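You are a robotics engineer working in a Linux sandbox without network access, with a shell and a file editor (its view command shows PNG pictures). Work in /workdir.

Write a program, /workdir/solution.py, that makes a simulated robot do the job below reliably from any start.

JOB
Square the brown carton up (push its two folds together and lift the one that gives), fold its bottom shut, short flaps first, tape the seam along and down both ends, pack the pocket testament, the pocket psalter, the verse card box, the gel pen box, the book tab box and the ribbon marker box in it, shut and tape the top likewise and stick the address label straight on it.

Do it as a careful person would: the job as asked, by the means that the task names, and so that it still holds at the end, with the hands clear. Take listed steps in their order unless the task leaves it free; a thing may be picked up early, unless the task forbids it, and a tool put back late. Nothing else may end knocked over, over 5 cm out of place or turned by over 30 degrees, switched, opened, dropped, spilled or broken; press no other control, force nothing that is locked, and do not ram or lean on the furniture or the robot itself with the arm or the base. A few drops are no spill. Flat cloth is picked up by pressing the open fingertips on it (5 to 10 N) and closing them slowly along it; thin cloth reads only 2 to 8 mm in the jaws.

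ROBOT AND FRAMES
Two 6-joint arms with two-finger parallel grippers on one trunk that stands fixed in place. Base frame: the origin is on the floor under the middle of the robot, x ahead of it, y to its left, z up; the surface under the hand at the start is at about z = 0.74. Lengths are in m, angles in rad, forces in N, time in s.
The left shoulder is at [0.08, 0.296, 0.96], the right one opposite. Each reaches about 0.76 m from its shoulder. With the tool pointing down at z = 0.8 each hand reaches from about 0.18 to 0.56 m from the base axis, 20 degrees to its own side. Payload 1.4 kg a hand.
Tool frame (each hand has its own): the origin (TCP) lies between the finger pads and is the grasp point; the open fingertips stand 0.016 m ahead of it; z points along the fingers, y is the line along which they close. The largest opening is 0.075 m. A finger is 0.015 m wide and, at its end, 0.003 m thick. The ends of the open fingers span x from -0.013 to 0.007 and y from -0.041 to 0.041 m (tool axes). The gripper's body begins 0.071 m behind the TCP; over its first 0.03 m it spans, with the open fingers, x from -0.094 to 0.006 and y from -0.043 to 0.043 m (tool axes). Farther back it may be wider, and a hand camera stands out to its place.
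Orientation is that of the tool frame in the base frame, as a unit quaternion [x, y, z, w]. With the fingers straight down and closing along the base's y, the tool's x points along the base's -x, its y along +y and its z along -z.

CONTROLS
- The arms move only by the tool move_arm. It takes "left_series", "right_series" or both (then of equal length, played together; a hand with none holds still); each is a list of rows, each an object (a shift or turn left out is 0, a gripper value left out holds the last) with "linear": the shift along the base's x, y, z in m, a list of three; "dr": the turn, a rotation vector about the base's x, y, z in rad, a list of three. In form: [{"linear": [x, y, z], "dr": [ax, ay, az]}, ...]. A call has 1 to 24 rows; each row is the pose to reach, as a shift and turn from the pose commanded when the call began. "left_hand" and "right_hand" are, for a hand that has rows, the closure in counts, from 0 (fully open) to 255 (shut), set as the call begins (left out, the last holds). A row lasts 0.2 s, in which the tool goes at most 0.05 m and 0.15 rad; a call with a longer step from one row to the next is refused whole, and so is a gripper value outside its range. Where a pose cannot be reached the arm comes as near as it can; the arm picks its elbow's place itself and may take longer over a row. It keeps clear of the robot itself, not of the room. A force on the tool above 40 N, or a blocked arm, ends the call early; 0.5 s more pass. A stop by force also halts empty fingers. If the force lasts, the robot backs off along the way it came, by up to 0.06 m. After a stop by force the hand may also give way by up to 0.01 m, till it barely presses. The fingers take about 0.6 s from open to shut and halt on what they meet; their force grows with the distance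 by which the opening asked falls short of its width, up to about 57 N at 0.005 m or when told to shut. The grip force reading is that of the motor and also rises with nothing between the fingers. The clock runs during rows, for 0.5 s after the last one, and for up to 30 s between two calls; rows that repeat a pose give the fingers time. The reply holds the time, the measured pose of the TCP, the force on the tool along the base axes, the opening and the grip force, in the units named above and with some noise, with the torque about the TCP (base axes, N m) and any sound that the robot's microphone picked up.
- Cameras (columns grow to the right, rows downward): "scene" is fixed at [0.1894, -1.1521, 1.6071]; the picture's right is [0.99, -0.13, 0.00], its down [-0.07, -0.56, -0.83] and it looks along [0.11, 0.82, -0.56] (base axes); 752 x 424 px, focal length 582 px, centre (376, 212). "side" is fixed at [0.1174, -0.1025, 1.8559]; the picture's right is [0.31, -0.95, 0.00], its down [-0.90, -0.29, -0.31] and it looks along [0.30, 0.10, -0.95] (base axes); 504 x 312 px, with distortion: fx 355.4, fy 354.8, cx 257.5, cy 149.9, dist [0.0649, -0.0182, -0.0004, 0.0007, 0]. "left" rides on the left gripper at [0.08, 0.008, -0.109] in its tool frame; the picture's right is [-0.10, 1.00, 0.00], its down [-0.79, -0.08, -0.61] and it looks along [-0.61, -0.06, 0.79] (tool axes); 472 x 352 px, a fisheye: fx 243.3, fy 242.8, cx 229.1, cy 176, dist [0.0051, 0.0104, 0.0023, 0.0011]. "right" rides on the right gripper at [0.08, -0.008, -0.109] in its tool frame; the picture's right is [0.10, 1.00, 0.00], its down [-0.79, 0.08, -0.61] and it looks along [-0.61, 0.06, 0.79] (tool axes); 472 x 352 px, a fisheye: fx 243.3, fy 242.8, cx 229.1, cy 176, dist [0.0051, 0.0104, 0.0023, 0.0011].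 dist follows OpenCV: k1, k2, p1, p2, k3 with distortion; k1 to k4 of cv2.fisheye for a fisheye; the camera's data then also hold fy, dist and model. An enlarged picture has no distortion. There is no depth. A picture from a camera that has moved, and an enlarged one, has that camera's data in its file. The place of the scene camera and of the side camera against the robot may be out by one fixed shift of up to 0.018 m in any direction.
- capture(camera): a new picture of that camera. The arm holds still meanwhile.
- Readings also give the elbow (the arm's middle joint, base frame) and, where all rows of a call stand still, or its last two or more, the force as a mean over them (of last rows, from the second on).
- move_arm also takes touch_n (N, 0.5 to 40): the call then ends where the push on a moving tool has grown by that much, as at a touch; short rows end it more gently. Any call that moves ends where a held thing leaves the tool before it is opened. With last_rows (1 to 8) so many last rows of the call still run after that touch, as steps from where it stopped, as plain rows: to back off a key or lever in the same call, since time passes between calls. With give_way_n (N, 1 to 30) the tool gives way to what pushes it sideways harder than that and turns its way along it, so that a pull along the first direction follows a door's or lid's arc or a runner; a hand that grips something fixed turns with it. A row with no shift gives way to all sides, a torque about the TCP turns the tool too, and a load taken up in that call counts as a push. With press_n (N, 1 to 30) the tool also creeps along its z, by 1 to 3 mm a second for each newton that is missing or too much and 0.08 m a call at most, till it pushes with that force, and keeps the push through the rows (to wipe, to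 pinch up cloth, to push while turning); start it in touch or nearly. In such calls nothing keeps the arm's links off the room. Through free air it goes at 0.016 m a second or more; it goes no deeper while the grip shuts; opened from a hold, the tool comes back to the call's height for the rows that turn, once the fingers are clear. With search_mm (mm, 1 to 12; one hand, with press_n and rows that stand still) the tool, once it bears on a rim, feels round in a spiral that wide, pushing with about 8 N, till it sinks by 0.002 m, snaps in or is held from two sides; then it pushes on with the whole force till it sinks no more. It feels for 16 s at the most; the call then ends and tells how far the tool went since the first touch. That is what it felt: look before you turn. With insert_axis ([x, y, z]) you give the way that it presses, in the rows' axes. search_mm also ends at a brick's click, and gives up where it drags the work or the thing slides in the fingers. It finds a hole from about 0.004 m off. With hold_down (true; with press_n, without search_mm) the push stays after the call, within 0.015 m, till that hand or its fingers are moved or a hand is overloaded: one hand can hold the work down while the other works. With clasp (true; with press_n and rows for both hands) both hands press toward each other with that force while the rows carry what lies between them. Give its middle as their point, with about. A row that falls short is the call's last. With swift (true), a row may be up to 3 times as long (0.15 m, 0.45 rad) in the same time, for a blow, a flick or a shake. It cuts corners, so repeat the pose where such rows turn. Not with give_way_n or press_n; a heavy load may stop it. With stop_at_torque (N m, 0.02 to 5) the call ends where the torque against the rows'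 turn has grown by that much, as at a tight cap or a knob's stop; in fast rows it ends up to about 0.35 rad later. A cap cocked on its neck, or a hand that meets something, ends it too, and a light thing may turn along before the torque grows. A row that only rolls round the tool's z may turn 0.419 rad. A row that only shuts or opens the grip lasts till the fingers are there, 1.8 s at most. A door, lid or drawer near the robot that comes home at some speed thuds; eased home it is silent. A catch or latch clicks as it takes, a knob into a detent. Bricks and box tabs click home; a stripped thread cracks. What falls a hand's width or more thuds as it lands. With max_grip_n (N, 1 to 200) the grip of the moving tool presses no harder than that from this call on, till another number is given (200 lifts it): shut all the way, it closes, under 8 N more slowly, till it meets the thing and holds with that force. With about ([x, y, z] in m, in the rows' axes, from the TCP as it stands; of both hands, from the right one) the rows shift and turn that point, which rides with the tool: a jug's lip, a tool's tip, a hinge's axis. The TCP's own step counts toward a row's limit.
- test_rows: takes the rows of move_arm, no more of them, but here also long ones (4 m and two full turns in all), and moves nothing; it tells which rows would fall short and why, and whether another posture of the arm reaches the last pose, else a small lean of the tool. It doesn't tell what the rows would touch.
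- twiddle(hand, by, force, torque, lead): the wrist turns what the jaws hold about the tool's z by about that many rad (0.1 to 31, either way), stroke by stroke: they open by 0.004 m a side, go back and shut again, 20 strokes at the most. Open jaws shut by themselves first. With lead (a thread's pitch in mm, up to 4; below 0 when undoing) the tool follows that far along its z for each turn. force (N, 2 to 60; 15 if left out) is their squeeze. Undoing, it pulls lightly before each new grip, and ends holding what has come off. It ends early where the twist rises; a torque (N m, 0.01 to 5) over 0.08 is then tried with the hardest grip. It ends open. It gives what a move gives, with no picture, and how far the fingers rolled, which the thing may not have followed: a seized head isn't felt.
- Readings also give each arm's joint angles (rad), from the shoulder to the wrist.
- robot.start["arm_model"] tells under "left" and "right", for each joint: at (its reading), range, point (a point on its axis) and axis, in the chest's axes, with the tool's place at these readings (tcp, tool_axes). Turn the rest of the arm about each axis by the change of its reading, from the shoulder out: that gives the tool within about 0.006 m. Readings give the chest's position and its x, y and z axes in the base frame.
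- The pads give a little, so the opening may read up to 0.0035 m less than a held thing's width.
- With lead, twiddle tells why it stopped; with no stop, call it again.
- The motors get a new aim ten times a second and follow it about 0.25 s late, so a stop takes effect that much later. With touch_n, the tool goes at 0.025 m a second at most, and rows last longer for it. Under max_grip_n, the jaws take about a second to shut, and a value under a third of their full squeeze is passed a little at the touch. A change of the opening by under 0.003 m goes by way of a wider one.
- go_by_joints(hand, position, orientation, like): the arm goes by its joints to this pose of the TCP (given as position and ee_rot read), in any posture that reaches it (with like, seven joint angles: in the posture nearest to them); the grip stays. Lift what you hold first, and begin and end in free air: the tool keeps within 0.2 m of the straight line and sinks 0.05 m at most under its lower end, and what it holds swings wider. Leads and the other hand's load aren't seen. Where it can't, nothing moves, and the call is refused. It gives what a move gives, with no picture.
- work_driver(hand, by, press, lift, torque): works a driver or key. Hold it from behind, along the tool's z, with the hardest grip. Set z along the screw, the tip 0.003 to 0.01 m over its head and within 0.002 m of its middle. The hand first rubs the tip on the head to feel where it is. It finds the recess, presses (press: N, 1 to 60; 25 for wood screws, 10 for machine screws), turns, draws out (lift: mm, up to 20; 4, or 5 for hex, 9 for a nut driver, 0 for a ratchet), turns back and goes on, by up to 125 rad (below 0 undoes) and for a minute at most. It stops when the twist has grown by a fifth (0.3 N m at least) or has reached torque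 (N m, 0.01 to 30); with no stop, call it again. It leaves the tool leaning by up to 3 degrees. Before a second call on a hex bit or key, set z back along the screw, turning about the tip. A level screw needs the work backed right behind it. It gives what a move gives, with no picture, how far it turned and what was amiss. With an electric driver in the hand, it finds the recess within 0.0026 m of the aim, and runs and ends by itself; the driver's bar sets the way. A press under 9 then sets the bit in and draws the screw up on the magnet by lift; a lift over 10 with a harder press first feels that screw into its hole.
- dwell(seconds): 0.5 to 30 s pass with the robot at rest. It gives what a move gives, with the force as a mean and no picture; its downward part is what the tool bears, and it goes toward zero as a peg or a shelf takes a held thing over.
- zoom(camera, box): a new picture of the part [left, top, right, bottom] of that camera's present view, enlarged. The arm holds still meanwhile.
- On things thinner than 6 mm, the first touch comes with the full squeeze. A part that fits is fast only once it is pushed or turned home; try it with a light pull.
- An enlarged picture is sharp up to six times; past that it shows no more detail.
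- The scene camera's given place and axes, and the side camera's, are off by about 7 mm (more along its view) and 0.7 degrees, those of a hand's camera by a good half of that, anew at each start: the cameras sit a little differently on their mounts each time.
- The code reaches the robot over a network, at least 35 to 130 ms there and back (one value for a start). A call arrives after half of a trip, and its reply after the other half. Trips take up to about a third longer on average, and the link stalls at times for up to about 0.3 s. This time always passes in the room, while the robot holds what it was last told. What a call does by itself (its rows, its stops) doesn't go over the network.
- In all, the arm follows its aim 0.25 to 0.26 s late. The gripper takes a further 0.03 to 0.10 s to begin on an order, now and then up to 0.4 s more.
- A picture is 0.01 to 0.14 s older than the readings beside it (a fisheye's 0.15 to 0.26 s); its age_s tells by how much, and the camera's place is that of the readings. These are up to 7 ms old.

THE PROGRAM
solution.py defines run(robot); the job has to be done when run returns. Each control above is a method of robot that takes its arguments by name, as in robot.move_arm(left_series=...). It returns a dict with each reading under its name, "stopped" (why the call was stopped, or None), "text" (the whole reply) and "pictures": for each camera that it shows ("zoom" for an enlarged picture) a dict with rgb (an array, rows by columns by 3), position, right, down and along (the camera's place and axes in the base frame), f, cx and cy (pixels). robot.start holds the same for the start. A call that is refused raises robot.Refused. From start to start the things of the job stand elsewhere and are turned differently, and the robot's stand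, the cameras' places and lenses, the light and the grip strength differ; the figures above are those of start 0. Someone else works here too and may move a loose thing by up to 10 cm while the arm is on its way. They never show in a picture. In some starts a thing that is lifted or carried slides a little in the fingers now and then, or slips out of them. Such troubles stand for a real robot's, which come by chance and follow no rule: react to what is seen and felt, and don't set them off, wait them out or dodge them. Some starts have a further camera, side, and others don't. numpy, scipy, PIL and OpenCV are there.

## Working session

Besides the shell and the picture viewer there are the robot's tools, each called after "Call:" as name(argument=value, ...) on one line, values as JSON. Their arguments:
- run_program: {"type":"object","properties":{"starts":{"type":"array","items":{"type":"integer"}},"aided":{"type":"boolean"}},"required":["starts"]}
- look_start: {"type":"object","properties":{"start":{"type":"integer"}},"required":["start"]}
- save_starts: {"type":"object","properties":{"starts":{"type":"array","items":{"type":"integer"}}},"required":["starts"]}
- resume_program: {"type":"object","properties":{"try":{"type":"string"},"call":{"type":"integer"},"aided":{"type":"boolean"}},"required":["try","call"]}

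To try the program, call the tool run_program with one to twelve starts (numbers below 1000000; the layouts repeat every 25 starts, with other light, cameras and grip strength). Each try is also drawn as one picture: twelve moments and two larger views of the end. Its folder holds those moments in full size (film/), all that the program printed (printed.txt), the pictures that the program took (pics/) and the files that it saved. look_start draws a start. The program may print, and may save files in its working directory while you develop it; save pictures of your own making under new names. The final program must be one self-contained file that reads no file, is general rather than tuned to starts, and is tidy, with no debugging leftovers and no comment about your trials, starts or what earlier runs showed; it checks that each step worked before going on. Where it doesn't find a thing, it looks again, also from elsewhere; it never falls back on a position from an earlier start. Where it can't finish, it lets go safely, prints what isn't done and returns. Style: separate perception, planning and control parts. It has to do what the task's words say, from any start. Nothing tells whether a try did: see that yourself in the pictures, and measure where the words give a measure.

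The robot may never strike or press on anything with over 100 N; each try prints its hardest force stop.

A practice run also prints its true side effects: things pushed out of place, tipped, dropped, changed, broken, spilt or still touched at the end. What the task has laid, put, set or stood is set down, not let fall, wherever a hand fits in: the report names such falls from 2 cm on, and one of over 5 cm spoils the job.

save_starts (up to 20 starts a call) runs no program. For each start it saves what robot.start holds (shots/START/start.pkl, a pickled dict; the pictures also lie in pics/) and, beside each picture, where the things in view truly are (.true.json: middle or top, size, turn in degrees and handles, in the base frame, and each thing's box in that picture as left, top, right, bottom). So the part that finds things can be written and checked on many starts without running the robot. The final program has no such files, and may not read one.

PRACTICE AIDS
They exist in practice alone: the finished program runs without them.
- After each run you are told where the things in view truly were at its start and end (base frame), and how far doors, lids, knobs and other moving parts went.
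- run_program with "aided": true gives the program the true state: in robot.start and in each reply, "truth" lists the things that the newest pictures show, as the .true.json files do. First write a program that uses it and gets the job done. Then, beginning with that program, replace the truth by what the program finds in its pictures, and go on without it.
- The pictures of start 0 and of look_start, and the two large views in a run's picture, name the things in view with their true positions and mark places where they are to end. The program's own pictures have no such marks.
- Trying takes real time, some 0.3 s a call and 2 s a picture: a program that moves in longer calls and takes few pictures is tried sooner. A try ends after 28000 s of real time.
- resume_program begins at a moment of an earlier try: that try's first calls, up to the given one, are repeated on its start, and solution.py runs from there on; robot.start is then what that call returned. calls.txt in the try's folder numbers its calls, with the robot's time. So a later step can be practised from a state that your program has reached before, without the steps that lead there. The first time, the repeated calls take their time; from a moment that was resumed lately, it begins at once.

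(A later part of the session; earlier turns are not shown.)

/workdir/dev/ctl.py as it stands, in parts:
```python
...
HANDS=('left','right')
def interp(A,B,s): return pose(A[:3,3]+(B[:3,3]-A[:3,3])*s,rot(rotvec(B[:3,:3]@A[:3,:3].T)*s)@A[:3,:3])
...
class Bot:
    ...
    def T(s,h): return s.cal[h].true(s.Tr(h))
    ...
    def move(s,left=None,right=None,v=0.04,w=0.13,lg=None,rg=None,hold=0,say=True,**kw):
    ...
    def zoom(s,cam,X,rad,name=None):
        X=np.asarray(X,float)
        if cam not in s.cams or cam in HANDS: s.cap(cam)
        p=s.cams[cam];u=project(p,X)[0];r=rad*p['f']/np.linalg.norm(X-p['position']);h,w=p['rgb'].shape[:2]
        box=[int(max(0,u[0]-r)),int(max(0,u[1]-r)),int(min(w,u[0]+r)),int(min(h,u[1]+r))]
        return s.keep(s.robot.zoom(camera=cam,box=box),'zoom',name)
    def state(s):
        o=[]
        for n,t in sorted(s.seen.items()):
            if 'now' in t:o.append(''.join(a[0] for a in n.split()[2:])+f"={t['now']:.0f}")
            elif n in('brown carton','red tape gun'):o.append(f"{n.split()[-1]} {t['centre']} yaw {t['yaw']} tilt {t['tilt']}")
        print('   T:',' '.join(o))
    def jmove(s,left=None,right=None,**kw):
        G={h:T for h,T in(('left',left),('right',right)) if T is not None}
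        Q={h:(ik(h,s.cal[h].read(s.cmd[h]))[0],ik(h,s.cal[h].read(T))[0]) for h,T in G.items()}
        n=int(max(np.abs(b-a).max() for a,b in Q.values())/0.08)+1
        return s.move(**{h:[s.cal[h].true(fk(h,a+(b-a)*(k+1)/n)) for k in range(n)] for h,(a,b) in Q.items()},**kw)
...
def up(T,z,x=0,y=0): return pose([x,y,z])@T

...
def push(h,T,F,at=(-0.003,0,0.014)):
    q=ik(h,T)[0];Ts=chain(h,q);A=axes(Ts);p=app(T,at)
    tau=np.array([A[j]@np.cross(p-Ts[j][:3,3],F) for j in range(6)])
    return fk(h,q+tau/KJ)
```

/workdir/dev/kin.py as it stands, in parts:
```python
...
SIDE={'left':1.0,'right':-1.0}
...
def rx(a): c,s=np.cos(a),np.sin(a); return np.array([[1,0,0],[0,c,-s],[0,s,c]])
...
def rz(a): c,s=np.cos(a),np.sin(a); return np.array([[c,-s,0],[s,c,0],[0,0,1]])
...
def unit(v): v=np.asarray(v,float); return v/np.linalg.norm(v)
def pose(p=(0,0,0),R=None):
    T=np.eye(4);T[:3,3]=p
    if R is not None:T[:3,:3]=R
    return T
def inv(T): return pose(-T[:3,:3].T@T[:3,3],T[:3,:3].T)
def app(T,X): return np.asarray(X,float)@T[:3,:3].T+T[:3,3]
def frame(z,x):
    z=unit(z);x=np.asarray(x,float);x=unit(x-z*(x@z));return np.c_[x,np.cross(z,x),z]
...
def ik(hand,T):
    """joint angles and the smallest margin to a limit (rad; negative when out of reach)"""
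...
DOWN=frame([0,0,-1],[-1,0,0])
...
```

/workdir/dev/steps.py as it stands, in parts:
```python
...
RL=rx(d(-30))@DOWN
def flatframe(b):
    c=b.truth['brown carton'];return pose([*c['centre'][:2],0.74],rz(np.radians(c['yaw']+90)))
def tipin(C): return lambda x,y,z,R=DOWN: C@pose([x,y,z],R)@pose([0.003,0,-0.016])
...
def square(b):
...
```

View /workdir/view/a.png

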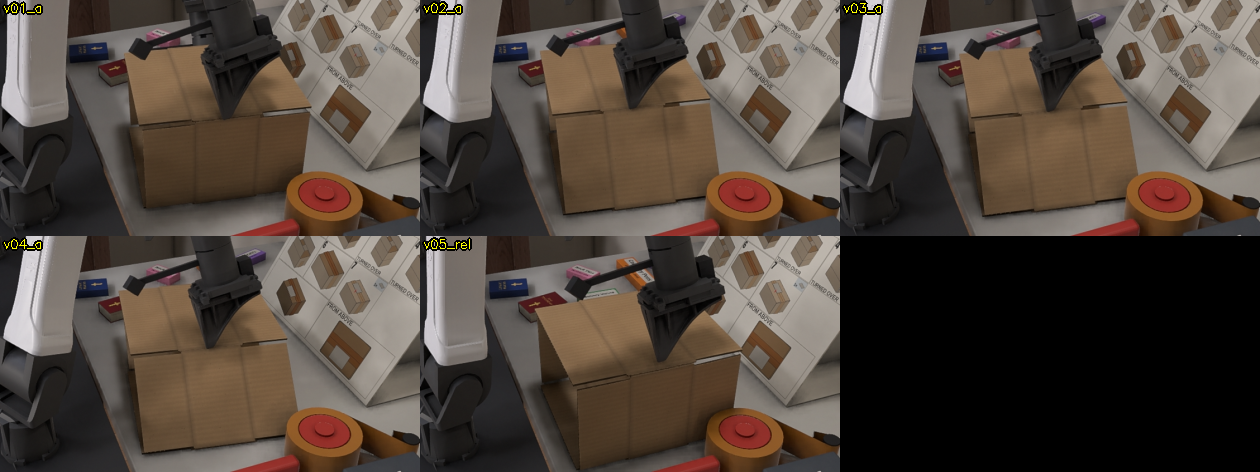

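Call:
resume_program(try="014_start10", call=10, aided=true)

```text
start 10: the program ran to its end; ended at 34 s after 9 calls; force stops 0; side effects: kit carton left is still touched; picture: runs/016_start10/film.png
truly, at the start (base frame, m): brown carton middle [0.387, -0.009, 0.742], turned -100.0 degrees; pocket testament middle [0.304, 0.186, 0.752], turned -78.0 degrees; brown carton inside top [0.343, -0.001, 0.818], turned -100.0 degrees; pocket psalter middle [0.255, 0.299, 0.749], turned 80.0 degrees; verse card box middle [0.423, 0.167, 0.752], turned -91.0 degrees; gel pen box middle [0.547, 0.259, 0.751], turned -179.0 degrees; book tab box middle [0.431, 0.303, 0.75], turned -149.0 degrees; ribbon marker box middle [0.648, 0.311, 0.75], turned -68.0 degrees; address label middle [0.446, -0.493, 0.815], turned -92.0 degrees; brown carton back bottom flap middle [0.274, -0.142, 0.751], turned to 0.0 degrees (shut 90.0, open 0.0); brown carton front bottom flap middle [0.3, 0.006, 0.742], turned to 0.0 degrees (shut 90.0, open 0.0); brown carton left bottom flap middle [0.309, 0.04, 0.748], turned to 0.0 degrees (shut 90.0, open 0.0); brown carton right bottom flap middle [0.272, -0.177, 0.744], turned to -0.0 degrees (shut 90.0, open 0.0); brown carton back wall middle [0.362, -0.157, 0.751], turned to 178.0 degrees (shut 90.0, open 0.0); brown carton left wall middle [0.393, 0.026, 0.748], turned to 2.0 degrees (shut 90.0, open 0.0); brown carton right wall middle [0.356, -0.192, 0.744], turned to 2.0 degrees (shut 90.0, open 0.0)
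truly, at the end (base frame, m): brown carton middle [0.392, -0.009, 0.742], turned -98.0 degrees; pocket testament middle [0.304, 0.186, 0.752], turned -78.0 degrees; brown carton inside top [0.348, -0.003, 0.818], turned -98.0 degrees; pocket psalter middle [0.255, 0.299, 0.749], turned 80.0 degrees; verse card box middle [0.423, 0.167, 0.752], turned -91.0 degrees; gel pen box middle [0.547, 0.259, 0.751], turned -179.0 degrees; book tab box middle [0.431, 0.303, 0.75], turned -149.0 degrees; ribbon marker box middle [0.648, 0.311, 0.75], turned -68.0 degrees; address label middle [0.446, -0.493, 0.815], turned -92.0 degrees; brown carton left wall middle [0.4, 0.046, 0.796], turned to 42.2 degrees (shut 90.0, open 0.0); brown carton left bottom flap middle [0.316, 0.058, 0.796], turned to -0.0 degrees (shut 90.0, open 0.0); brown carton left top flap middle [0.484, 0.033, 0.795], turned to 1.2 degrees (shut 90.0, open 0.0); brown carton back wall middle [0.376, -0.119, 0.846], turned to 137.8 degrees (shut 90.0, open 0.0); brown carton front bottom flap middle [0.304, 0.004, 0.742], turned to 0.9 degrees (shut 90.0, open 0.0); brown carton front top flap middle [0.48, -0.022, 0.742], turned to 0.1 degrees (shut 90.0, open 0.0); brown carton back top flap middle [0.464, -0.132, 0.846], turned to 0.0 degrees (shut 90.0, open 0.0)
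truly, parts that move: brown carton back bottom flap turns from 90 (shut) to 0 (open) degrees: 0 at the start, 0 to 0 on the way, 0 at the end; brown carton front bottom flap turns from 90 (shut) to 0 (open) degrees: 0 at the start, 0 to 0.9 on the way, 0.9 at the end; brown carton left bottom flap turns from 90 (shut) to 0 (open) degrees: 0 at the start, 0 to 0 on the way, -0 at the end; brown carton right bottom flap turns from 90 (shut) to 0 (open) degrees: -0 at the start, -0 to -0 on the way, -0 at the end; brown carton back wall turns from 90 (shut) to 0 (open) degrees: 178 at the start, 83.8 to 178 on the way, 137.8 at the end; brown carton left wall turns from 90 (shut) to 0 (open) degrees: 2 at the start, 2 to 96.2 on the way, 42.2 at the end; brown carton right wall turns from 90 (shut) to 0 (open) degrees: 2 at the start, 2 to 96.2 on the way, 42.2 at the end; brown carton left top flap turns from 90 (shut) to 0 (open) degrees: 0 at the start, 0 to 1.2 on the way, 1.2 at the end
#11 t=20.4 r p=[ 0.3661 -0.1092  0.908 ] e=[ -3.9 -12.2   5.2] er=[-3.4  0.8  0.9] F=[-5.1 -5.4  4.5] w=0.0002
   T: carton [0.39, -0.007, 0.743] yaw -100.0 tilt 1 bw=89 lbf=-0 ltf=0 lw=91 rbf=-0 rtf=-0 rw=91
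#12 t=21.8 r p=[ 0.3673 -0.1019  0.9078] e=[-2.8 -9.9  3.9] er=[-2.6  0.4  0.8] F=[-3.  -4.7  3.6] w=0.0002
   T: carton [0.39, -0.007, 0.743] yaw -100.0 tilt 1 bw=85 lbf=-0 ltf=0 lw=95 rbf=-0 rtf=-0 rw=95
#13 t=23.1 r p=[ 0.3682 -0.0971  0.908 ] e=[ -1.8 -10.1   3.2] er=[-2.4  0.4  0.7] F=[-4.7 -6.   2.2] w=0.0002
   T: carton [0.39, -0.007, 0.743] yaw -100.0 tilt 1 bw=84 lbf=-0 ltf=1 lw=96 rbf=-0 rtf=-0 rw=96
#14 t=24.7 r p=[ 0.3682 -0.1038  0.9089] e=[-1.9 -4.7  1.1] er=[-1.8  0.   0.2] F=[3.4 3.3 2.8] w=0.0002
   T: carton [0.39, -0.007, 0.743] yaw -100.0 tilt 1 bw=86 lbf=-0 ltf=1 lw=94 rbf=-0 rtf=-0 rw=94
#15 t=26.3 r p=[ 0.3684 -0.1143  0.9111] e=[-1.7 -3.3  0.2] er=[-1.4  0.3 -0.1] F=[4.8 3.9 0.9] w=0.0002
   T: carton [0.39, -0.007, 0.744] yaw -100.0 tilt 1 bw=90 lbf=-0 ltf=1 lw=90 rbf=-0 rtf=-0 rw=90
#16 t=27.9 r p=[ 0.3679 -0.1265  0.9139] e=[-2.1 -3.5  0. ] er=[-1.3  0.4 -0. ] F=[4.  2.8 0.1] w=0.0002
   T: carton [0.39, -0.007, 0.745] yaw -100.0 tilt 1 bw=96 lbf=-0 ltf=1 lw=84 rbf=-0 rtf=-0 rw=84
#17 t=29.4 r p=[ 0.3675 -0.1377  0.9166] e=[-2.5 -2.7 -0.3] er=[-1.1  0.4 -0.1] F=[2.4 2.3 0.4] w=0.0002
   T: carton [0.391, -0.007, 0.747] yaw -99.0 tilt 2 bbf=0 bw=101 lbf=-0 ltf=1 lw=79 rbf=-0 rtf=-0 rw=79
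#18 t=31.0 r p=[ 0.3686 -0.1491  0.9184] e=[-1.4 -2.  -1.4] er=[-1.   0.3 -0.1] F=[4.  3.6 0.4] w=0.0002
   T: carton [0.393, -0.007, 0.749] yaw -99.0 tilt 3 bbf=0 bw=106 lbf=-0 ltf=1 lw=74 rbf=-0 rtf=-0 rw=74
#19 t=33.6 r p=[ 0.3704 -0.2054  0.9477] e=[ 0.4  1.6 -2.2] er=[-0.2 -0.1 -0.3] F=[4.1 2.5 0.4] w=0.0002
   T: carton [0.392, -0.009, 0.742] yaw -98.0 tilt 0 btf=0 bw=138 fbf=1 ftf=0 lbf=-0 ltf=1 lw=42 rw=42
```

```bash
cd /workdir
cat dev/t5.py; cat > dev/t7.py <<'E'
from kin import *
import itertools
d=np.radians
def grip(al,gx): return pose([gx,0.0335,0],frame([np.sin(al),0,-np.cos(al)],[-1,0,0]))
def gun(p,psi,tilt): return pose(p,rz(psi)@np.c_[[0,0,-1],[1,0,0],[0,-1,0]]@rz(tilt))
def path(cx,cy,psi,zt,t0):
    u=rz(psi)@[1,0,0];c=np.array([cx,cy,zt]);Z=np.array([0,0,1.])
    return [gun(c+u*s+Z*z,psi,d(t)) for s,z,t in [(.125,-.035,t0),(.125,0,t0+10),(.11,.012,t0+20),(0,.012,45),(-.11,.012,55),(-.125,-.075,60)]]
for zt in (0.92,0.848):
  for cx in (0.3,0.36,0.42):
    for t0 in (0,10,20):
        best=[]
        for cy,psi,al in itertools.product((-.15,-.1,-.05,0,.05),range(-30,40,5),(0,15,30,45)):
            m=[ik('right',G@grip(d(al),-0.19)) for G in path(cx,cy,d(psi),zt,t0)]
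            k=int(np.argmin([a[1] for a in m]));best.append((round(np.degrees(m[k][1]),1),cy,psi,al,k,np.degrees(m[k][0]).round().tolist()))
        best.sort(reverse=True);print(zt,cx,t0,best[0])
E
cd dev && time python3 t7.py
```

```text
from kin import *
np.set_printoptions(precision=2,suppress=True,linewidth=200)
d=np.radians
def grip(al,gx=-0.22): return pose([gx,0.034,0],frame([np.sin(al),0,-np.cos(al)],[-1,0,-1e-3]))
def gun(p,psi,tilt):
    R=rz(psi)@np.c_[[0,0,-1],[1,0,0],[0,-1,0]]@rz(tilt);return pose(p,R)
c=[.4,-.05]
for al in(20,45):
  for psi in (-15,15,45):
    u=rz(d(psi))[:,0]
    for z in(.843,.916):
        o=[]
        for s,dz,t in((.125,.03,0),(-.125,.02,0),(-.125,-.045,30)):
            q,m=ik('right',gun(np.r_[c,z+dz]+u*s,d(psi),d(t))@grip(d(al)));o+=[np.degrees(q).round(),round(m,2)]
        print(al,psi,z,*o)
0.92 0.3 0 (np.float64(-6.9), 0.05, 15, 30, 5, [99.0, -51.0, 92.0, -25.0, 20.0, 122.0])
0.92 0.3 10 (np.float64(-1.0), 0, 30, 30, 0, [27.0, 52.0, -56.0, 89.0, -60.0, 84.0])
0.92 0.3 20 (np.float64(6.7), 0, 30, 30, 5, [0.0, -47.0, 78.0, 70.0, -75.0, 14.0])
0.92 0.36 0 (np.float64(-5.8), 0.05, 5, 30, 4, [79.0, -42.0, 65.0, -6.0, 9.0, 124.0])
0.92 0.36 10 (np.float64(-3.0), 0, 15, 45, 5, [88.0, -88.0, 85.0, 25.0, 22.0, 121.0])
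0.92 0.36 20 (np.float64(8.5), -0.05, 20, 30, 5, [-11.0, -38.0, 76.0, 69.0, -75.0, 9.0])
0.92 0.42 0 (np.float64(-5.8), 0, -5, 30, 0, [13.0, 59.0, -65.0, 68.0, -55.0, 124.0])
0.92 0.42 10 (np.float64(2.7), -0.15, 0, 15, 0, [-3.0, 55.0, -51.0, 85.0, -75.0, 80.0])
0.92 0.42 20 (np.float64(6.9), -0.1, 10, 15, 4, [-5.0, -21.0, 50.0, 77.0, -81.0, 18.0])
0.848 0.3 0 (np.float64(1.5), -0.05, 20, 15, 5, [-7.0, 35.0, 84.0, 33.0, -74.0, -33.0])
0.848 0.3 10 (np.float64(7.3), 0, 30, 15, 4, [14.0, -17.0, 67.0, 64.0, -81.0, 10.0])
0.848 0.3 20 (np.float64(7.8), 0, 35, 30, 5, [-11.0, 16.0, 77.0, 48.0, -66.0, -27.0])
0.848 0.36 0 (np.float64(2.2), -0.1, 10, 15, 0, [7.0, 62.0, -46.0, 86.0, -75.0, 78.0])
0.848 0.36 10 (np.float64(6.1), -0.05, 20, 15, 0, [15.0, 61.0, -46.0, 82.0, -75.0, 72.0])
0.848 0.36 20 (np.float64(10.5), -0.05, 25, 30, 5, [-20.0, 17.0, 74.0, 50.0, -67.0, -27.0])
0.848 0.42 0 (np.float64(-8.7), 0.05, 0, 30, 5, [75.0, 30.0, 81.0, -97.0, 12.0, 120.0])
0.848 0.42 10 (np.float64(4.5), -0.15, 5, 30, 5, [-34.0, 9.0, 80.0, 40.0, -71.0, -14.0])
0.848 0.42 20 (np.float64(11.1), -0.1, 15, 30, 5, [-22.0, 11.0, 74.0, 40.0, -72.0, -10.0])
real	0m3.170s
user	0m3.228s
sys	0m0.058s
```

```bash
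cd /workdir && cat > dev/t7.py <<'E'
from kin import *
import itertools
d=np.radians
def grip(al,gx,o,s):
    z=np.array([np.sin(al),0,-s*np.cos(al)]);x=o*np.array([np.cos(al),0,s*np.sin(al)]);return pose([gx,0.0335,0],frame(z,x))
def gun(p,psi,tilt): return pose(p,rz(psi)@np.c_[[0,0,-1],[1,0,0],[0,-1,0]]@rz(tilt))
def path(cx,cy,psi,zt,t0):
    u=rz(psi)@[1,0,0];c=np.array([cx,cy,zt]);Z=np.array([0,0,1.])
    return [gun(c+u*s+Z*z,psi,d(t)) for s,z,t in [(.125,-.035,t0),(.11,.03,t0+10),(0,.012,30),(-.11,.012,55),(-.125,-.075,60),(-.135,-.075,20)]]
for h,o,s in itertools.product(('right','left'),(1,-1),(1,-1)):
    print(h,'opp' if o>0 else 'def','top' if s>0 else 'plate')
    for psi in range(-180,180,30):
        best=[]
        for cy,al in itertools.product((-.15,-.05,.05),(0,20,40,60)):
            m=[ik(h,G@grip(d(al),-0.19,o,s)) for cx in (.33,.42) for zt in (.92,.848) for G in path(cx,cy,d(psi),zt,10)]
            k=int(np.argmin([a[1] for a in m]));best.append((round(float(np.degrees(m[k][1])),1),cy,al,k,np.degrees(m[k][0]).round().tolist(),'minq2',round(np.degrees(min(a[0][1] for a in m)))))
        best.sort(reverse=True)
        if best[0][0]>-8:print('  ',psi,best[0])
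E
cd dev && time python3 t7.py
```

```text
right opp top
   -90 (7.1, -0.05, 0, 6, [52.0, -32.0, 78.0, -46.0, 52.0, -10.0], 'minq2', -42)
   -60 (21.4, 0.05, 0, 6, [42.0, -6.0, 64.0, -57.0, 12.0, -10.0], 'minq2', -18)
   -30 (26.9, 0.05, 20, 4, [105.0, 29.0, 21.0, -29.0, 61.0, -43.0], 'minq2', -9)
   0 (1.4, 0.05, 20, 22, [89.0, 19.0, 78.0, -87.0, 17.0, -59.0], 'minq2', -29)
right opp plate
   60 (-5.0, -0.15, 40, 3, [-88.0, -34.0, 38.0, 93.0, -68.0, -36.0], 'minq2', -66)
   90 (18.9, -0.05, 40, 12, [53.0, 30.0, -35.0, 55.0, 33.0, 45.0], 'minq2', -36)
   120 (26.6, 0.05, 20, 10, [-5.0, 28.0, 49.0, -61.0, -52.0, 49.0], 'minq2', -15)
   150 (21.9, 0.05, 0, 10, [6.0, 53.0, 13.0, -66.0, -54.0, 60.0], 'minq2', -16)
right def top
right def plate
left opp top
   -150 (24.1, -0.15, 0, 22, [-15.0, 72.0, -30.0, -43.0, 45.0, -60.0], 'minq2', 4)
   -120 (26.6, -0.05, 20, 10, [5.0, 28.0, 49.0, -61.0, 52.0, -49.0], 'minq2', -15)
   -90 (18.9, 0.05, 40, 12, [-53.0, 30.0, -35.0, 55.0, -33.0, -45.0], 'minq2', -36)
left opp plate
   0 (1.4, -0.05, 20, 22, [-89.0, 19.0, 78.0, -87.0, -17.0, 59.0], 'minq2', -29)
   30 (29.6, -0.15, 20, 13, [-43.0, 25.0, -25.0, 18.0, 9.0, 24.0], 'minq2', 10)
   60 (21.4, -0.05, 0, 6, [-42.0, -6.0, 64.0, -57.0, -12.0, 10.0], 'minq2', -18)
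   90 (7.1, 0.05, 0, 6, [-52.0, -32.0, 78.0, -46.0, -52.0, 10.0], 'minq2', -42)
left def top
left def plate
real	0m2.775s
user	0m2.944s
sys	0m0.024s
```

```bash
cd /workdir
cat > dev/t8.py <<'E'
from kin import *
import itertools
d=np.radians
def clasp(h,c,ph,g,flip):
    s=SIDE[h];e=np.array([np.cos(ph),0,-np.sin(ph)]);n=np.array([0,-s,0.])
    z=n*np.cos(g)+e*np.sin(g);x=flip*(e*np.cos(g)-n*np.sin(g))
    return pose(np.array(c)-n*0.113,frame(z,x))@pose([0.003,0,-0.016])
for cx in (.32,.36,.40,.44):
  for cy in (-.1,0,.1):
    o=[]
    for flip in (1,-1):
      best=[]
      for ph0 in range(-20,50,5):
        m=[]
        for th,z in ((0,.83),(30,.89),(60,.90),(90,.885)):
            r=[(ik('left',clasp('left',[cx,cy,z],d(ph0+th),d(g),flip)),g) for g in range(0,41,5)]
            r=max(r,key=lambda a:a[0][1]);m.append((round(float(np.degrees(r[0][1]))),r[1],np.degrees(r[0][0]).round().astype(int).tolist()))
        best.append((min(a[0] for a in m),ph0,[a[1] for a in m],m[0][2],m[-1][2]))
      print(cx,cy,flip,max(best))
E
cd dev && time python3 t8.py
```

```text
0.32 -0.1 1 (14, 45, [40, 40, 40, 40], [-48, 17, 71, -61, 10, 58], [-25, 39, -2, 63, 63, 49])
0.32 -0.1 -1 (-8, 35, [40, 40, 40, 40], [-33, 41, 71, -89, 21, -109], [-21, 29, 25, 43, 58, -124])
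0.32 0 1 (10, 45, [10, 40, 40, 20], [-4, 37, 74, -78, 77, 77], [-5, 36, 16, 71, 73, 77])
0.32 0 -1 (19, 45, [25, 30, 30, 25], [-1, 40, 66, -63, 64, -92], [-1, 39, 27, 68, 66, -92])
0.32 0.1 1 (7, 10, [10, 40, 40, 40], [24, 58, 37, 78, 75, -107], [5, 14, 27, 65, 49, 98])
0.32 0.1 -1 (14, 25, [35, 40, 40, 40], [24, 35, 68, -44, 74, -53], [15, 32, 22, 74, 42, -72])
0.36 -0.1 1 (21, 45, [40, 40, 40, 35], [-42, 20, 64, -56, 16, 61], [-22, 45, -10, 65, 66, 50])
0.36 -0.1 -1 (-4, 35, [40, 40, 40, 40], [-28, 40, 63, -79, 26, -107], [-19, 36, 12, 52, 58, -120])
0.36 0 1 (14, 40, [15, 40, 40, 20], [-5, 35, 69, -74, 71, 80], [-5, 40, 7, 72, 73, 78])
0.36 0 -1 (19, 40, [25, 30, 30, 25], [-1, 43, 58, -62, 64, -91], [-1, 42, 18, 69, 65, -91])
0.36 0.1 1 (7, 20, [30, 40, 40, 40], [16, 39, 78, -79, 74, 109], [4, 30, 7, 78, 48, 96])
0.36 0.1 -1 (14, 20, [35, 40, 40, 40], [20, 42, 63, -63, 73, -67], [13, 36, 14, 74, 44, -72])
0.4 -0.1 1 (21, 40, [40, 40, 40, 30], [-38, 26, 59, -59, 18, 66], [-20, 47, -13, 59, 67, 48])
0.4 -0.1 -1 (0, -15, [0, 10, 35, 40], [-15, 62, 26, -88, 75, -75], [-21, 22, 36, -3, 41, -117])
0.4 0 1 (14, 35, [15, 40, 40, 20], [-5, 39, 61, -72, 71, 82], [-4, 44, -4, 74, 72, 79])
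0.4 0 -1 (19, 30, [25, 30, 30, 25], [-1, 48, 50, -69, 64, -91], [-1, 44, 10, 64, 65, -91])
0.4 0.1 1 (8, 15, [25, 40, 40, 40], [15, 43, 66, -75, 79, 110], [4, 33, -1, 77, 49, 96])
0.4 0.1 -1 (12, 15, [35, 40, 40, 40], [18, 48, 55, -76, 71, -76], [12, 40, 5, 73, 45, -73])
0.44 -0.1 1 (22, 35, [40, 40, 40, 30], [-34, 32, 52, -62, 20, 70], [-18, 53, -26, 63, 66, 51])
0.44 -0.1 -1 (4, -20, [0, 5, 35, 40], [-14, 64, 16, -80, 76, -70], [-19, 27, 29, -3, 41, -114])
0.44 0 1 (13, 30, [15, 40, 40, 20], [-4, 43, 52, -71, 71, 84], [-4, 49, -15, 75, 72, 79])
0.44 0 -1 (20, 25, [25, 30, 30, 25], [-1, 51, 41, -68, 64, -91], [-1, 49, -1, 65, 65, -91])
0.44 0.1 1 (6, 15, [25, 40, 40, 40], [13, 45, 58, -74, 77, 105], [4, 42, -16, 82, 49, 95])
0.44 0.1 -1 (12, 10, [30, 40, 40, 40], [16, 54, 42, -76, 75, -79], [11, 44, -4, 72, 47, -74])
real	0m1.186s
user	0m1.353s
sys	0m0.016s
```

```bash
cd /workdir && cat >> dev/steps.py <<'E'
def arc2(C,a,F,dz=0,down=0):
    tip=tipin(C);tl=np.interp(a,[15,90,135],[-5,-15,-5]);pit=np.interp(a,[15,90],[0,12]);a=d(a)
    Cc=np.array([0,-0.108-0.15*np.cos(a),0.003+0.15*np.sin(a)]);u=unit(np.array([0,0.114,0.003])-Cc);Fw=C[:3,:3]@u*F
    R=rx(d(tl))@ry(d(-pit))@DOWN
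    p=Cc+R@[0,-0.005,0.002]+[0,0,dz]
    return push('left',tip(0,0.117,-0.001+dz,RL),-Fw*[1,1,0]),push('right',tip(*p,R),Fw-[0,0,down])
def square2(b):
    C=b.mem['C'];C1=pose([C[0,3],min(C[1,3]-0.04,0),0.74])
    P=[arc2(interp(C,C1,np.interp(a,[55,85],[0,1])),a,np.interp(a,[15,30,50],[18,12,5]),np.interp(a,[45,55,85,95],[0,.01,.01,0])) for a in np.arange(15,96,2.5)]
    b.move(left=[p[0] for p in P],right=[p[1] for p in P],v=0.012,hold=2);b.state()
    b.mem['C']=C=C1
    b.move(right=arc2(C,95,3,down=4)[1],hold=1)
    b.move(left=[up(b.cmd['left'],0.015,y=0.025),up(b.cmd['left'],0.12,y=0.16)],v=0.02,say=False);b.state()
    b.move(right=[arc2(C,a,2,down=4)[1] for a in np.arange(95,138,3)],v=0.012,hold=2);b.state()
    b.move(right=[arc2(C,a,0,down=np.interp(a,[95,135],[-2,2]))[1] for a in np.arange(135,89,-5)],v=0.015);b.state()
    b.move(right=up(b.cmd['right'],0.02,y=-0.05),v=0.015);b.state()
def clasp(h,B,c,ph,g,flip,gap=0.113):
    s=SIDE[h];e=np.array([np.cos(ph),0,-np.sin(ph)]);n=np.array([0,-s,0.])
    z=n*np.cos(g)+e*np.sin(g);x=flip*(e*np.cos(g)-n*np.sin(g))
    return B@pose(np.array(c)-n*gap,frame(z,x))@pose([0.011 if flip>0 else -0.005,0,-0.016])
E
cat > solution.py <<'E'
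import sys; sys.path.insert(0,'/workdir/dev')
from steps import *
def run(robot):
    b=Bot(robot,10)
    square(b);square2(b)
    C=flatframe(b)
    def look(n):
        b.zoom('scene',app(C,[0,0,0.13]),0.28,n);b.state()
    look('sq')
    B=C@pose([0,0,0.078]);c=[0,0,0.03]
    par={'left':(35,35,-1),'right':(30,35,-1)}
    def hands(B,gap=0.113,F=0):
        return {h:push(h,clasp(h,B,c,d(par[h][0]),d(par[h][1]),par[h][2],gap),-SIDE[h]*F*B[:3,1]) for h in HANDS}
    b.jmove(**hands(up(B,0.05),0.16),lg=60,rg=60)
    b.move(**hands(B,0.125));look('pre')
    b.move(**hands(B,F=6),v=0.006,hold=2);b.state()
    P=[hands(up(B,z)@pose(R=ry(d(t))),F=6) for t,z in ((0,.03),(15,.06),(30,.075),(45,.085),(60,.085),(75,.08),(90,.06))]
    b.move(**{h:[p[h] for p in P] for h in HANDS},v=0.015,w=0.08,hold=1);look('turned')
    B2=up(B,0.047)@pose(R=ry(d(90)))
    b.move(**hands(B2,F=6),v=0.004,hold=1);b.state()
    b.move(**hands(B2,0.15),v=0.01,hold=1);look('free')
    for n,t in b.seen.items():
        if 'carton' in n: print(n,t.get('centre'),t.get('pivot'),t.get('axis'))
E
```

```text
(no output)
```

Call:
run_program(starts=[10], aided=true)

```text
start 10: the program ran to its end; ended at 52 s after 26 calls; force stops 1, the hardest at 43 N; side effects: none; picture: runs/017_start10/film.png
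truly, at the start (base frame, m): brown carton middle [0.387, -0.009, 0.742], turned -100.0 degrees; pocket testament middle [0.304, 0.186, 0.752], turned -78.0 degrees; brown carton inside top [0.343, -0.001, 0.818], turned -100.0 degrees; pocket psalter middle [0.255, 0.299, 0.749], turned 80.0 degrees; verse card box middle [0.423, 0.167, 0.752], turned -91.0 degrees; gel pen box middle [0.547, 0.259, 0.751], turned -179.0 degrees; book tab box middle [0.431, 0.303, 0.75], turned -149.0 degrees; ribbon marker box middle [0.648, 0.311, 0.75], turned -68.0 degrees; address label middle [0.446, -0.493, 0.815], turned -92.0 degrees; brown carton back bottom flap middle [0.274, -0.142, 0.751], turned to 0.0 degrees (shut 90.0, open 0.0); brown carton front bottom flap middle [0.3, 0.006, 0.742], turned to 0.0 degrees (shut 90.0, open 0.0); brown carton left bottom flap middle [0.309, 0.04, 0.748], turned to 0.0 degrees (shut 90.0, open 0.0); brown carton right bottom flap middle [0.272, -0.177, 0.744], turned to -0.0 degrees (shut 90.0, open 0.0); brown carton back wall middle [0.362, -0.157, 0.751], turned to 178.0 degrees (shut 90.0, open 0.0); brown carton left wall middle [0.393, 0.026, 0.748], turned to 2.0 degrees (shut 90.0, open 0.0); brown carton right wall middle [0.356, -0.192, 0.744], turned to 2.0 degrees (shut 90.0, open 0.0)
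truly, at the end (base frame, m): brown carton middle [0.395, 0.003, 0.742], turned -96.0 degrees; pocket testament middle [0.304, 0.186, 0.752], turned -78.0 degrees; brown carton inside top [0.35, 0.008, 0.819], turned -96.0 degrees; pocket psalter middle [0.255, 0.299, 0.749], turned 80.0 degrees; verse card box middle [0.424, 0.174, 0.752], turned -96.0 degrees; gel pen box middle [0.547, 0.259, 0.751], turned -179.0 degrees; book tab box middle [0.431, 0.303, 0.75], turned -149.0 degrees; ribbon marker box middle [0.648, 0.311, 0.75], turned -68.0 degrees; address label middle [0.446, -0.493, 0.815], turned -92.0 degrees; brown carton back wall middle [0.378, -0.146, 0.751], turned to 178.0 degrees (shut 90.0, open 0.0); brown carton back top flap middle [0.467, -0.156, 0.751], turned to 0.5 degrees (shut 90.0, open 0.0); brown carton right wall middle [0.375, -0.181, 0.744], turned to 2.0 degrees (shut 90.0, open 0.0); brown carton right top flap middle [0.459, -0.19, 0.744], turned to -0.1 degrees (shut 90.0, open 0.0); brown carton left wall middle [0.398, 0.038, 0.748], turned to 2.0 degrees (shut 90.0, open 0.0); brown carton left top flap middle [0.483, 0.028, 0.748], turned to 0.2 degrees (shut 90.0, open 0.0); brown carton back bottom flap middle [0.29, -0.137, 0.751], turned to 0.5 degrees (shut 90.0, open 0.0)
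truly, parts that move: brown carton back bottom flap turns from 90 (shut) to 0 (open) degrees: 0 at the start, 0 to 0.5 on the way, 0.5 at the end; brown carton front bottom flap turns from 90 (shut) to 0 (open) degrees: 0 at the start, 0 to 0 on the way, -0 at the end; brown carton left bottom flap turns from 90 (shut) to 0 (open) degrees: 0 at the start, 0 to 0.2 on the way, 0.2 at the end; brown carton right bottom flap turns from 90 (shut) to 0 (open) degrees: -0 at the start, -0.1 to -0 on the way, -0.1 at the end; brown carton back wall turns from 90 (shut) to 0 (open) degrees: 178 at the start, 177.8 to 178 on the way, 178 at the end; brown carton left wall turns from 90 (shut) to 0 (open) degrees: 2 at the start, 2 to 2.2 on the way, 2 at the end; brown carton right wall turns from 90 (shut) to 0 (open) degrees: 2 at the start, 2 to 2.2 on the way, 2 at the end; brown carton left top flap turns from 90 (shut) to 0 (open) degrees: 0 at the start, 0 to 0.2 on the way, 0.2 at the end
0.898 ] e=[ 1.1  6.4 -2.5] er=[ 1.4 -0.2 -1.5] F=[ 0.6 -0.6  4.9] w=0.0571
#18 t=39.4 l p=[0.3994 0.1393 0.8499] e=[-6.2 -4.4 -1. ] er=[-1.6 -0.2 -0.2] F=[0.1 1.9 4. ] w=0.0579
#18 t=39.4 r p=[ 0.375  -0.1307  0.8486] e=[-0.9  6.  -1.9] er=[ 1.6 -0.3 -1. ] F=[-0.1 -1.2  4.1] w=0.0571
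   T: carton [0.395, 0.003, 0.742] yaw -96.0 tilt 0 bbf=0 btf=0 bw=178 lw=2 rbf=-0 rtf=-0 rw=2
#20 t=41.2 l p=[0.3937 0.1225 0.8504] e=[-4.1 -4.9 -2.8] er=[-1.6 -0.2  0.4] F=[-0.9  1.6  2.9] w=0.0579
#20 t=41.2 r p=[ 0.3733 -0.1145  0.8513] e=[ 0.   5.7 -3. ] er=[ 1.7 -0.2 -1.1] F=[ 0.8 -0.3 -1.8] w=0.0571
   T: carton [0.395, 0.003, 0.742] yaw -96.0 tilt 0 bbf=0 btf=0 bw=178 lbf=0 lw=2 rbf=-0 rw=2
  !! margin left 27 28 [ -3.  59. -20.  92.  52. -90.] -0.065
#22 t=48.1 l p=[0.4474 0.1162 0.8814] e=[-1.7 -5.6  1.3] er=[-0.1 -1.   1.7] F=[-5.2  0.   1.5] w=0.0579
#22 t=48.1 r p=[ 0.4169 -0.1187  0.8838] e=[ 1.1  5.7 -3.7] er=[-1.7 -0.2 -1.6] F=[-4.8  1.4  1.3] w=0.0571
   T: carton [0.395, 0.003, 0.742] yaw -96.0 tilt 0 bbf=0 btf=0 bw=178 ltf=0 lw=2 rtf=-0 rw=2
  !! margin left 3 5 [ -3.  61. -20.  90.  52. -90.] -0.034
#24 t=49.8 l p=[0.4442 0.1168 0.8706] e=[-1.6 -5.2  1.1] er=[ 0.  -0.7  1.8] F=[0.7 1.1 0.9] w=0.0579
#24 t=49.8 r p=[ 0.4174 -0.1198  0.8718] e=[ 1.5  4.6 -2.7] er=[-1.6  0.1 -1.6] F=[-1.4  1.6  2.4] w=0.0571
   T: carton [0.395, 0.003, 0.742] yaw -96.0 tilt 0 bbf=0 btf=0 bw=178 ltf=0 lw=2 rtf=-0 rw=2
  !! margin left 4 6 [  2.  63. -24.  96.  47. -84.] -0.14
#25 t=51.5 l p=[0.4591 0.1582 0.856 ] e=[-1.5 -7.   1.3] er=[-0.  -0.3  1.7] F=[ 0.1 -0.7  1. ] w=0.0579
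#25 t=51.5 r p=[ 0.4126 -0.159   0.8693] e=[ 2.6  6.5 -0.1] er=[-0.9 -0.2 -1.7] F=[-3.8  1.7  1.6] w=0.0571
   T: carton [0.395, 0.003, 0.742] yaw -96.0 tilt 0 bbf=0 btf=0 bw=178 ltf=0 lw=2 rtf=-0 rw=2
brown carton [0.395, 0.003, 0.742] None None
brown carton inside None None None
brown carton back wall [0.378, -0.146, 0.751] [0.366, -0.256, 0.749] [-0.99, 0.11, 0.0]
brown carton back top flap [0.467, -0.156, 0.751] [0.429, -0.152, 0.751] [0.11, 0.99, 0.0]
brown carton right wall [0.375, -0.181, 0.744] [0.383, -0.107, 0.744] [-0.99, 0.11, 0.0]
brown carton right top flap [0.459, -0.19, 0.744] [0.421, -0.186, 0.744] [-0.11, -0.99, 0.03]
brown carton left wall [0.398, 0.038, 0.748] [0.39, -0.037, 0.749] [-0.99, 0.11, 0.0]
brown carton left top flap [0.483, 0.028, 0.748] [0.445, 0.033, 0.748] [0.11, 0.99, -0.03]
brown carton back bottom flap [0.29, -0.137, 0.751] [0.328, -0.141, 0.751] [-0.11, -0.99, 0.0]
```

```bash
cd /workdir && tools/v 4 400; head -22 runs/017*/printed.txt
```

```text
#9 t=19.9 l p=[0.4042 0.1206 0.7575] e=[15.6 54.9 -2.4] er=[14.9 -5.3 -1.1] F=[1.4 1.1 5.2] w=0.0002
#9 t=19.9 r p=[ 0.3677 -0.2096  0.9245] e=[-16.9 -79.3  24.3] er=[-15.2   4.3   1.8] F=[1.6 0.9 1.1] w=0.0002
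   TEXT ['stopped in row 8 (left hand): the force on the tool passed its limit at 43 N (the readings are from after the stop); the commanded pose is now the measured one']
   T: carton [0.395, 0.003, 0.743] yaw -96.0 tilt 0 bw=178 fbf=-0 ftf=-0 lbf=0 ltf=0 lw=2 rw=2
#10 t=21.3 r p=[ 0.3807 -0.1318  0.8942] e=[0.9 4.5 0.3] er=[ 1.2 -0.3 -0.4] F=[-4.7 -4.2 -1.5] w=0.0002
   T: carton [0.395, 0.003, 0.742] yaw -96.0 tilt 0 bbf=0 btf=0 bw=178 ftf=-0 rbf=-0 rtf=-0 rw=2
#12 t=28.0 r p=[ 0.3784 -0.0461  0.844 ] e=[ 1.1  2.6 -2.1] er=[ 1.2 -0.2 -0.4] F=[-3.9 -3.6  0. ] w=0.0002
   T: carton [0.395, 0.003, 0.742] yaw -96.0 tilt 0 bbf=0 bw=178 fbf=-0 ftf=-0 lbf=0 ltf=0 lw=2
#13 t=30.6 r p=[ 0.3847 -0.1523  0.9079] e=[ 1.9  6.5 -3.3] er=[ 2.1 -0.3 -0.9] F=[ 3.6  2.7 -0.5] w=0.0002
   T: carton [0.395, 0.003, 0.742] yaw -96.0 tilt 0 bbf=0 btf=0 bw=178 ftf=-0 rbf=-0 rtf=-0 rw=2
#14 t=32.0 r p=[ 0.3847 -0.2041  0.928 ] e=[ 2.   4.6 -3.2] er=[ 1.6 -0.3 -0.7] F=[5.2 3.  0. ] w=0.0002
   T: carton [0.395, 0.003, 0.742] yaw -96.0 tilt 0 bbf=0 btf=0 bw=178 rbf=-0 rtf=-0 rw=2 gun [0.426, -0.351, 0.769] yaw 0.0 tilt 0
   T: carton [0.395, 0.003, 0.742] yaw -96.0 tilt 0 bbf=0 btf=0 bw=178 rbf=-0 rtf=-0 rw=2 gun [0.426, -0.351, 0.769] yaw 0.0 tilt 0
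#17 t=38.4 l p=[0.4071 0.1731 0.8981] e=[-2.1 -5.3 -2.8] er=[-1.1 -0.1  0.2] F=[-0.8  0.8  3.6] w=0.0579
#17 t=38.4 r p=[ 0.3733 -0.1652  0.898 ] e=[ 1.1  6.4 -2.5] er=[ 1.4 -0.2 -1.5] F=[ 0.6 -0.6  4.9] w=0.0571
#18 t=39.4 l p=[0.3994 0.1393 0.8499] e=[-6.2 -4.4 -1. ] er=[-1.6 -0.2 -0.2] F=[0.1 1.9 4. ] w=0.0579
#18 t=39.4 r p=[ 0.375  -0.1307  0.8486] e=[-0.9  6.  -1.9] er=[ 1.6 -0.3 -1. ] F=[-0.1 -1.2  4.1] w=0.0571
   T: carton [0.395, 0.003, 0.742] yaw -96.0 tilt 0 bbf=0 btf=0 bw=178 lw=2 rbf=-0 rtf=-0 rw=2
#20 t=41.2 l p=[0.3937 0.1225 0.8504] e=[-4.1 -4.9 -2.8] er=[-1.6 -0.2  0.4] F=[-0.9  1.6  2.9] w=0.0579
#20 t=41.2 r p=[ 0.3733 -0.1145  0.8513] e=[ 0.   5.7 -3. ] er=[ 1.7 -0.2 -1.1] F=[ 0.8 -0.3 -1.8] w=0.0571
   T: carton [0.395, 0.003, 0.742] yaw -96.0 tilt 0 bbf=0 btf=0 bw=178 lbf=0 lw=2 rbf=-0 rw=2
  !! margin left 27 28 [ -3.  59. -20.  92.  52. -90.] -0.065
```

View /workdir/view/a.png

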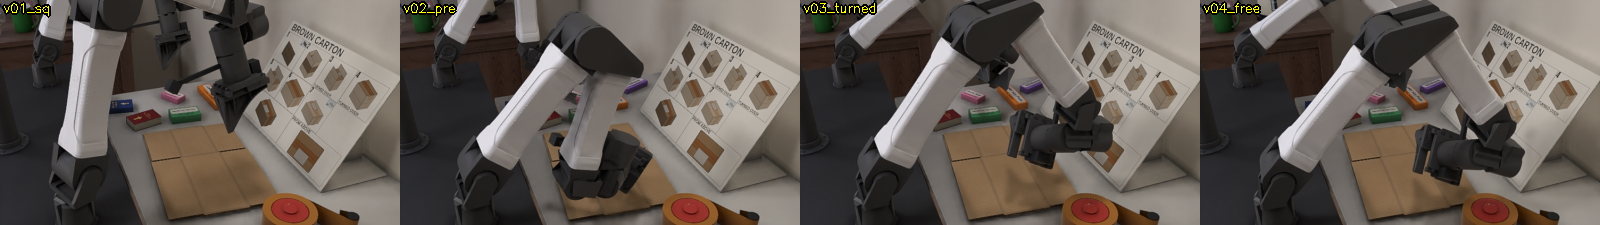

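```bash
cd /workdir && cat > dev/steps.py <<'E'
from ctl import *
RL=rx(d(-30))@DOWN;RR=rx(d(30))@DOWN
def flatframe(b):
    c=b.truth['brown carton'];return pose([*c['centre'][:2],0.74],rz(np.radians(c['yaw']+90)))
EDGE={'left':np.array([-0.003,-0.003,0.016]),'right':np.array([-0.003,0.003,0.016])}
def edge(b,h,C,p,R): return up(C@pose(p,R)@pose(-EDGE[h]),b.mem.get('dz'+h,0))
def edge_at(b,h,C): return app(inv(C)@up(b.T(h),-b.mem.get('dz'+h,0)),EDGE[h])
def square(b):
    C=b.mem['C']=flatframe(b)
    def two(l,r): return dict(left=edge(b,'left',C,[0,*l],RL),right=edge(b,'right',C,[0,*r],RR))
    b.move(**two((.12,.06),(-.27,.08)),lg=255,rg=255,say=False)
    b.move(**two((.115,.012),(-.267,.012)),v=0.02,say=False)
    b.move(**two((.115,-.001),(-.267,-.001)),v=0.003,hold=2)
    for h in HANDS: b.mem['dz'+h]=edge_at(b,h,C)[2]-0.003
    print(b.mem['dzleft'],b.mem['dzright'])
    b.move(**two((.115,.0015),(-.267,.0092)),v=0.003,hold=2,say=False);print(edge_at(b,'right',C))
    def hold(z,F):
        u=unit([0,np.sqrt(.37**2-z*z),-z]);Fw=C[:3,:3]@u*F;P=two((.115,.0015),(.115-u[1]*.37,.0085+z))
        return {h:push(h,P[h],-SIDE[h]*Fw) for h in HANDS}
    b.move(**hold(0,0),v=0.004,hold=1,say=False);print(edge_at(b,'right',C))
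    b.move(**hold(0,6),v=0.006,hold=2,say=False)
    b.move(**hold(0.03,6),v=0.01,hold=2,say=False)
    for F in (6,9,12,15,18,21,24,27,30):
        b.move(**hold(0.03,F),v=0.01,w=0.05,hold=2,say=False)
        l,r=edge_at(b,'left',C),edge_at(b,'right',C);print(F,l,r,np.linalg.norm(l-r),b.F('right'),b.seen['brown carton left wall']['now'])
        if b.seen['brown carton left wall']['now']>8:break
def arc2(b,C,a,F,dz=0,down=0):
    tl=np.interp(a,[15,90,135],[30,35,15]);a=d(a)
    A=np.array([0,.115,.0015+dz]);Cc=np.array([0,-0.105-0.15*np.cos(a),0.003+0.15*np.sin(a)+dz]);Fw=C[:3,:3]@unit(A-Cc)*F
    return push('left',edge(b,'left',C,A,RL),-Fw*[1,1,0]),push('right',edge(b,'right',C,Cc,rx(d(tl))@DOWN),Fw-[0,0,down])
def square2(b):
    C=b.mem['C'];C1=pose([C[0,3],min(C[1,3]-0.04,0),0.74])
    P=[arc2(b,interp(C,C1,np.interp(a,[55,85],[0,1])),a,np.interp(a,[15,30,50],[15,12,5]),np.interp(a,[45,55,85,95],[0,.01,.01,0])) for a in np.arange(15,96,2.5)]
    b.move(left=[p[0] for p in P],right=[p[1] for p in P],v=0.012,hold=2);b.state()
    b.mem['C']=C=C1
    b.move(right=arc2(b,C,95,3,down=3)[1],hold=1)
    b.move(left=[up(b.cmd['left'],0.015,y=0.025),up(b.cmd['left'],0.12,y=0.16)],v=0.02,say=False);b.state()
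    b.move(right=[arc2(b,C,a,2,down=3)[1] for a in np.arange(95,138,3)],v=0.012,hold=2);b.state()
    b.move(right=[arc2(b,C,a,0,down=np.interp(a,[95,135],[-4,2]))[1] for a in np.arange(135,89,-5)],v=0.015);b.state()
    b.move(right=up(b.cmd['right'],0.02,y=-0.05),v=0.015,say=False);b.state()
def clasp(h,B,c,ph,g,flip,gap=0.113):
    s=SIDE[h];e=np.array([np.cos(ph),0,-np.sin(ph)]);n=np.array([0,-s,0.])
    z=n*np.cos(g)+e*np.sin(g);x=flip*(e*np.cos(g)-n*np.sin(g))
    return B@pose(np.array(c)-n*gap,frame(z,x))@pose([0.011 if flip>0 else -0.005,0,-0.016])
E
cat > solution.py <<'E'
import sys; sys.path.insert(0,'/workdir/dev')
from steps import *
def run(robot):
    b=Bot(robot,10)
    square(b)
    C=b.mem['C']
    b.zoom('left',app(C,[0,0.11,0.0]),0.025,'l');b.zoom('right',app(C,[0,-0.255,0.038]),0.025,'r')
    square2(b)
E
```

```text
(no output)
```

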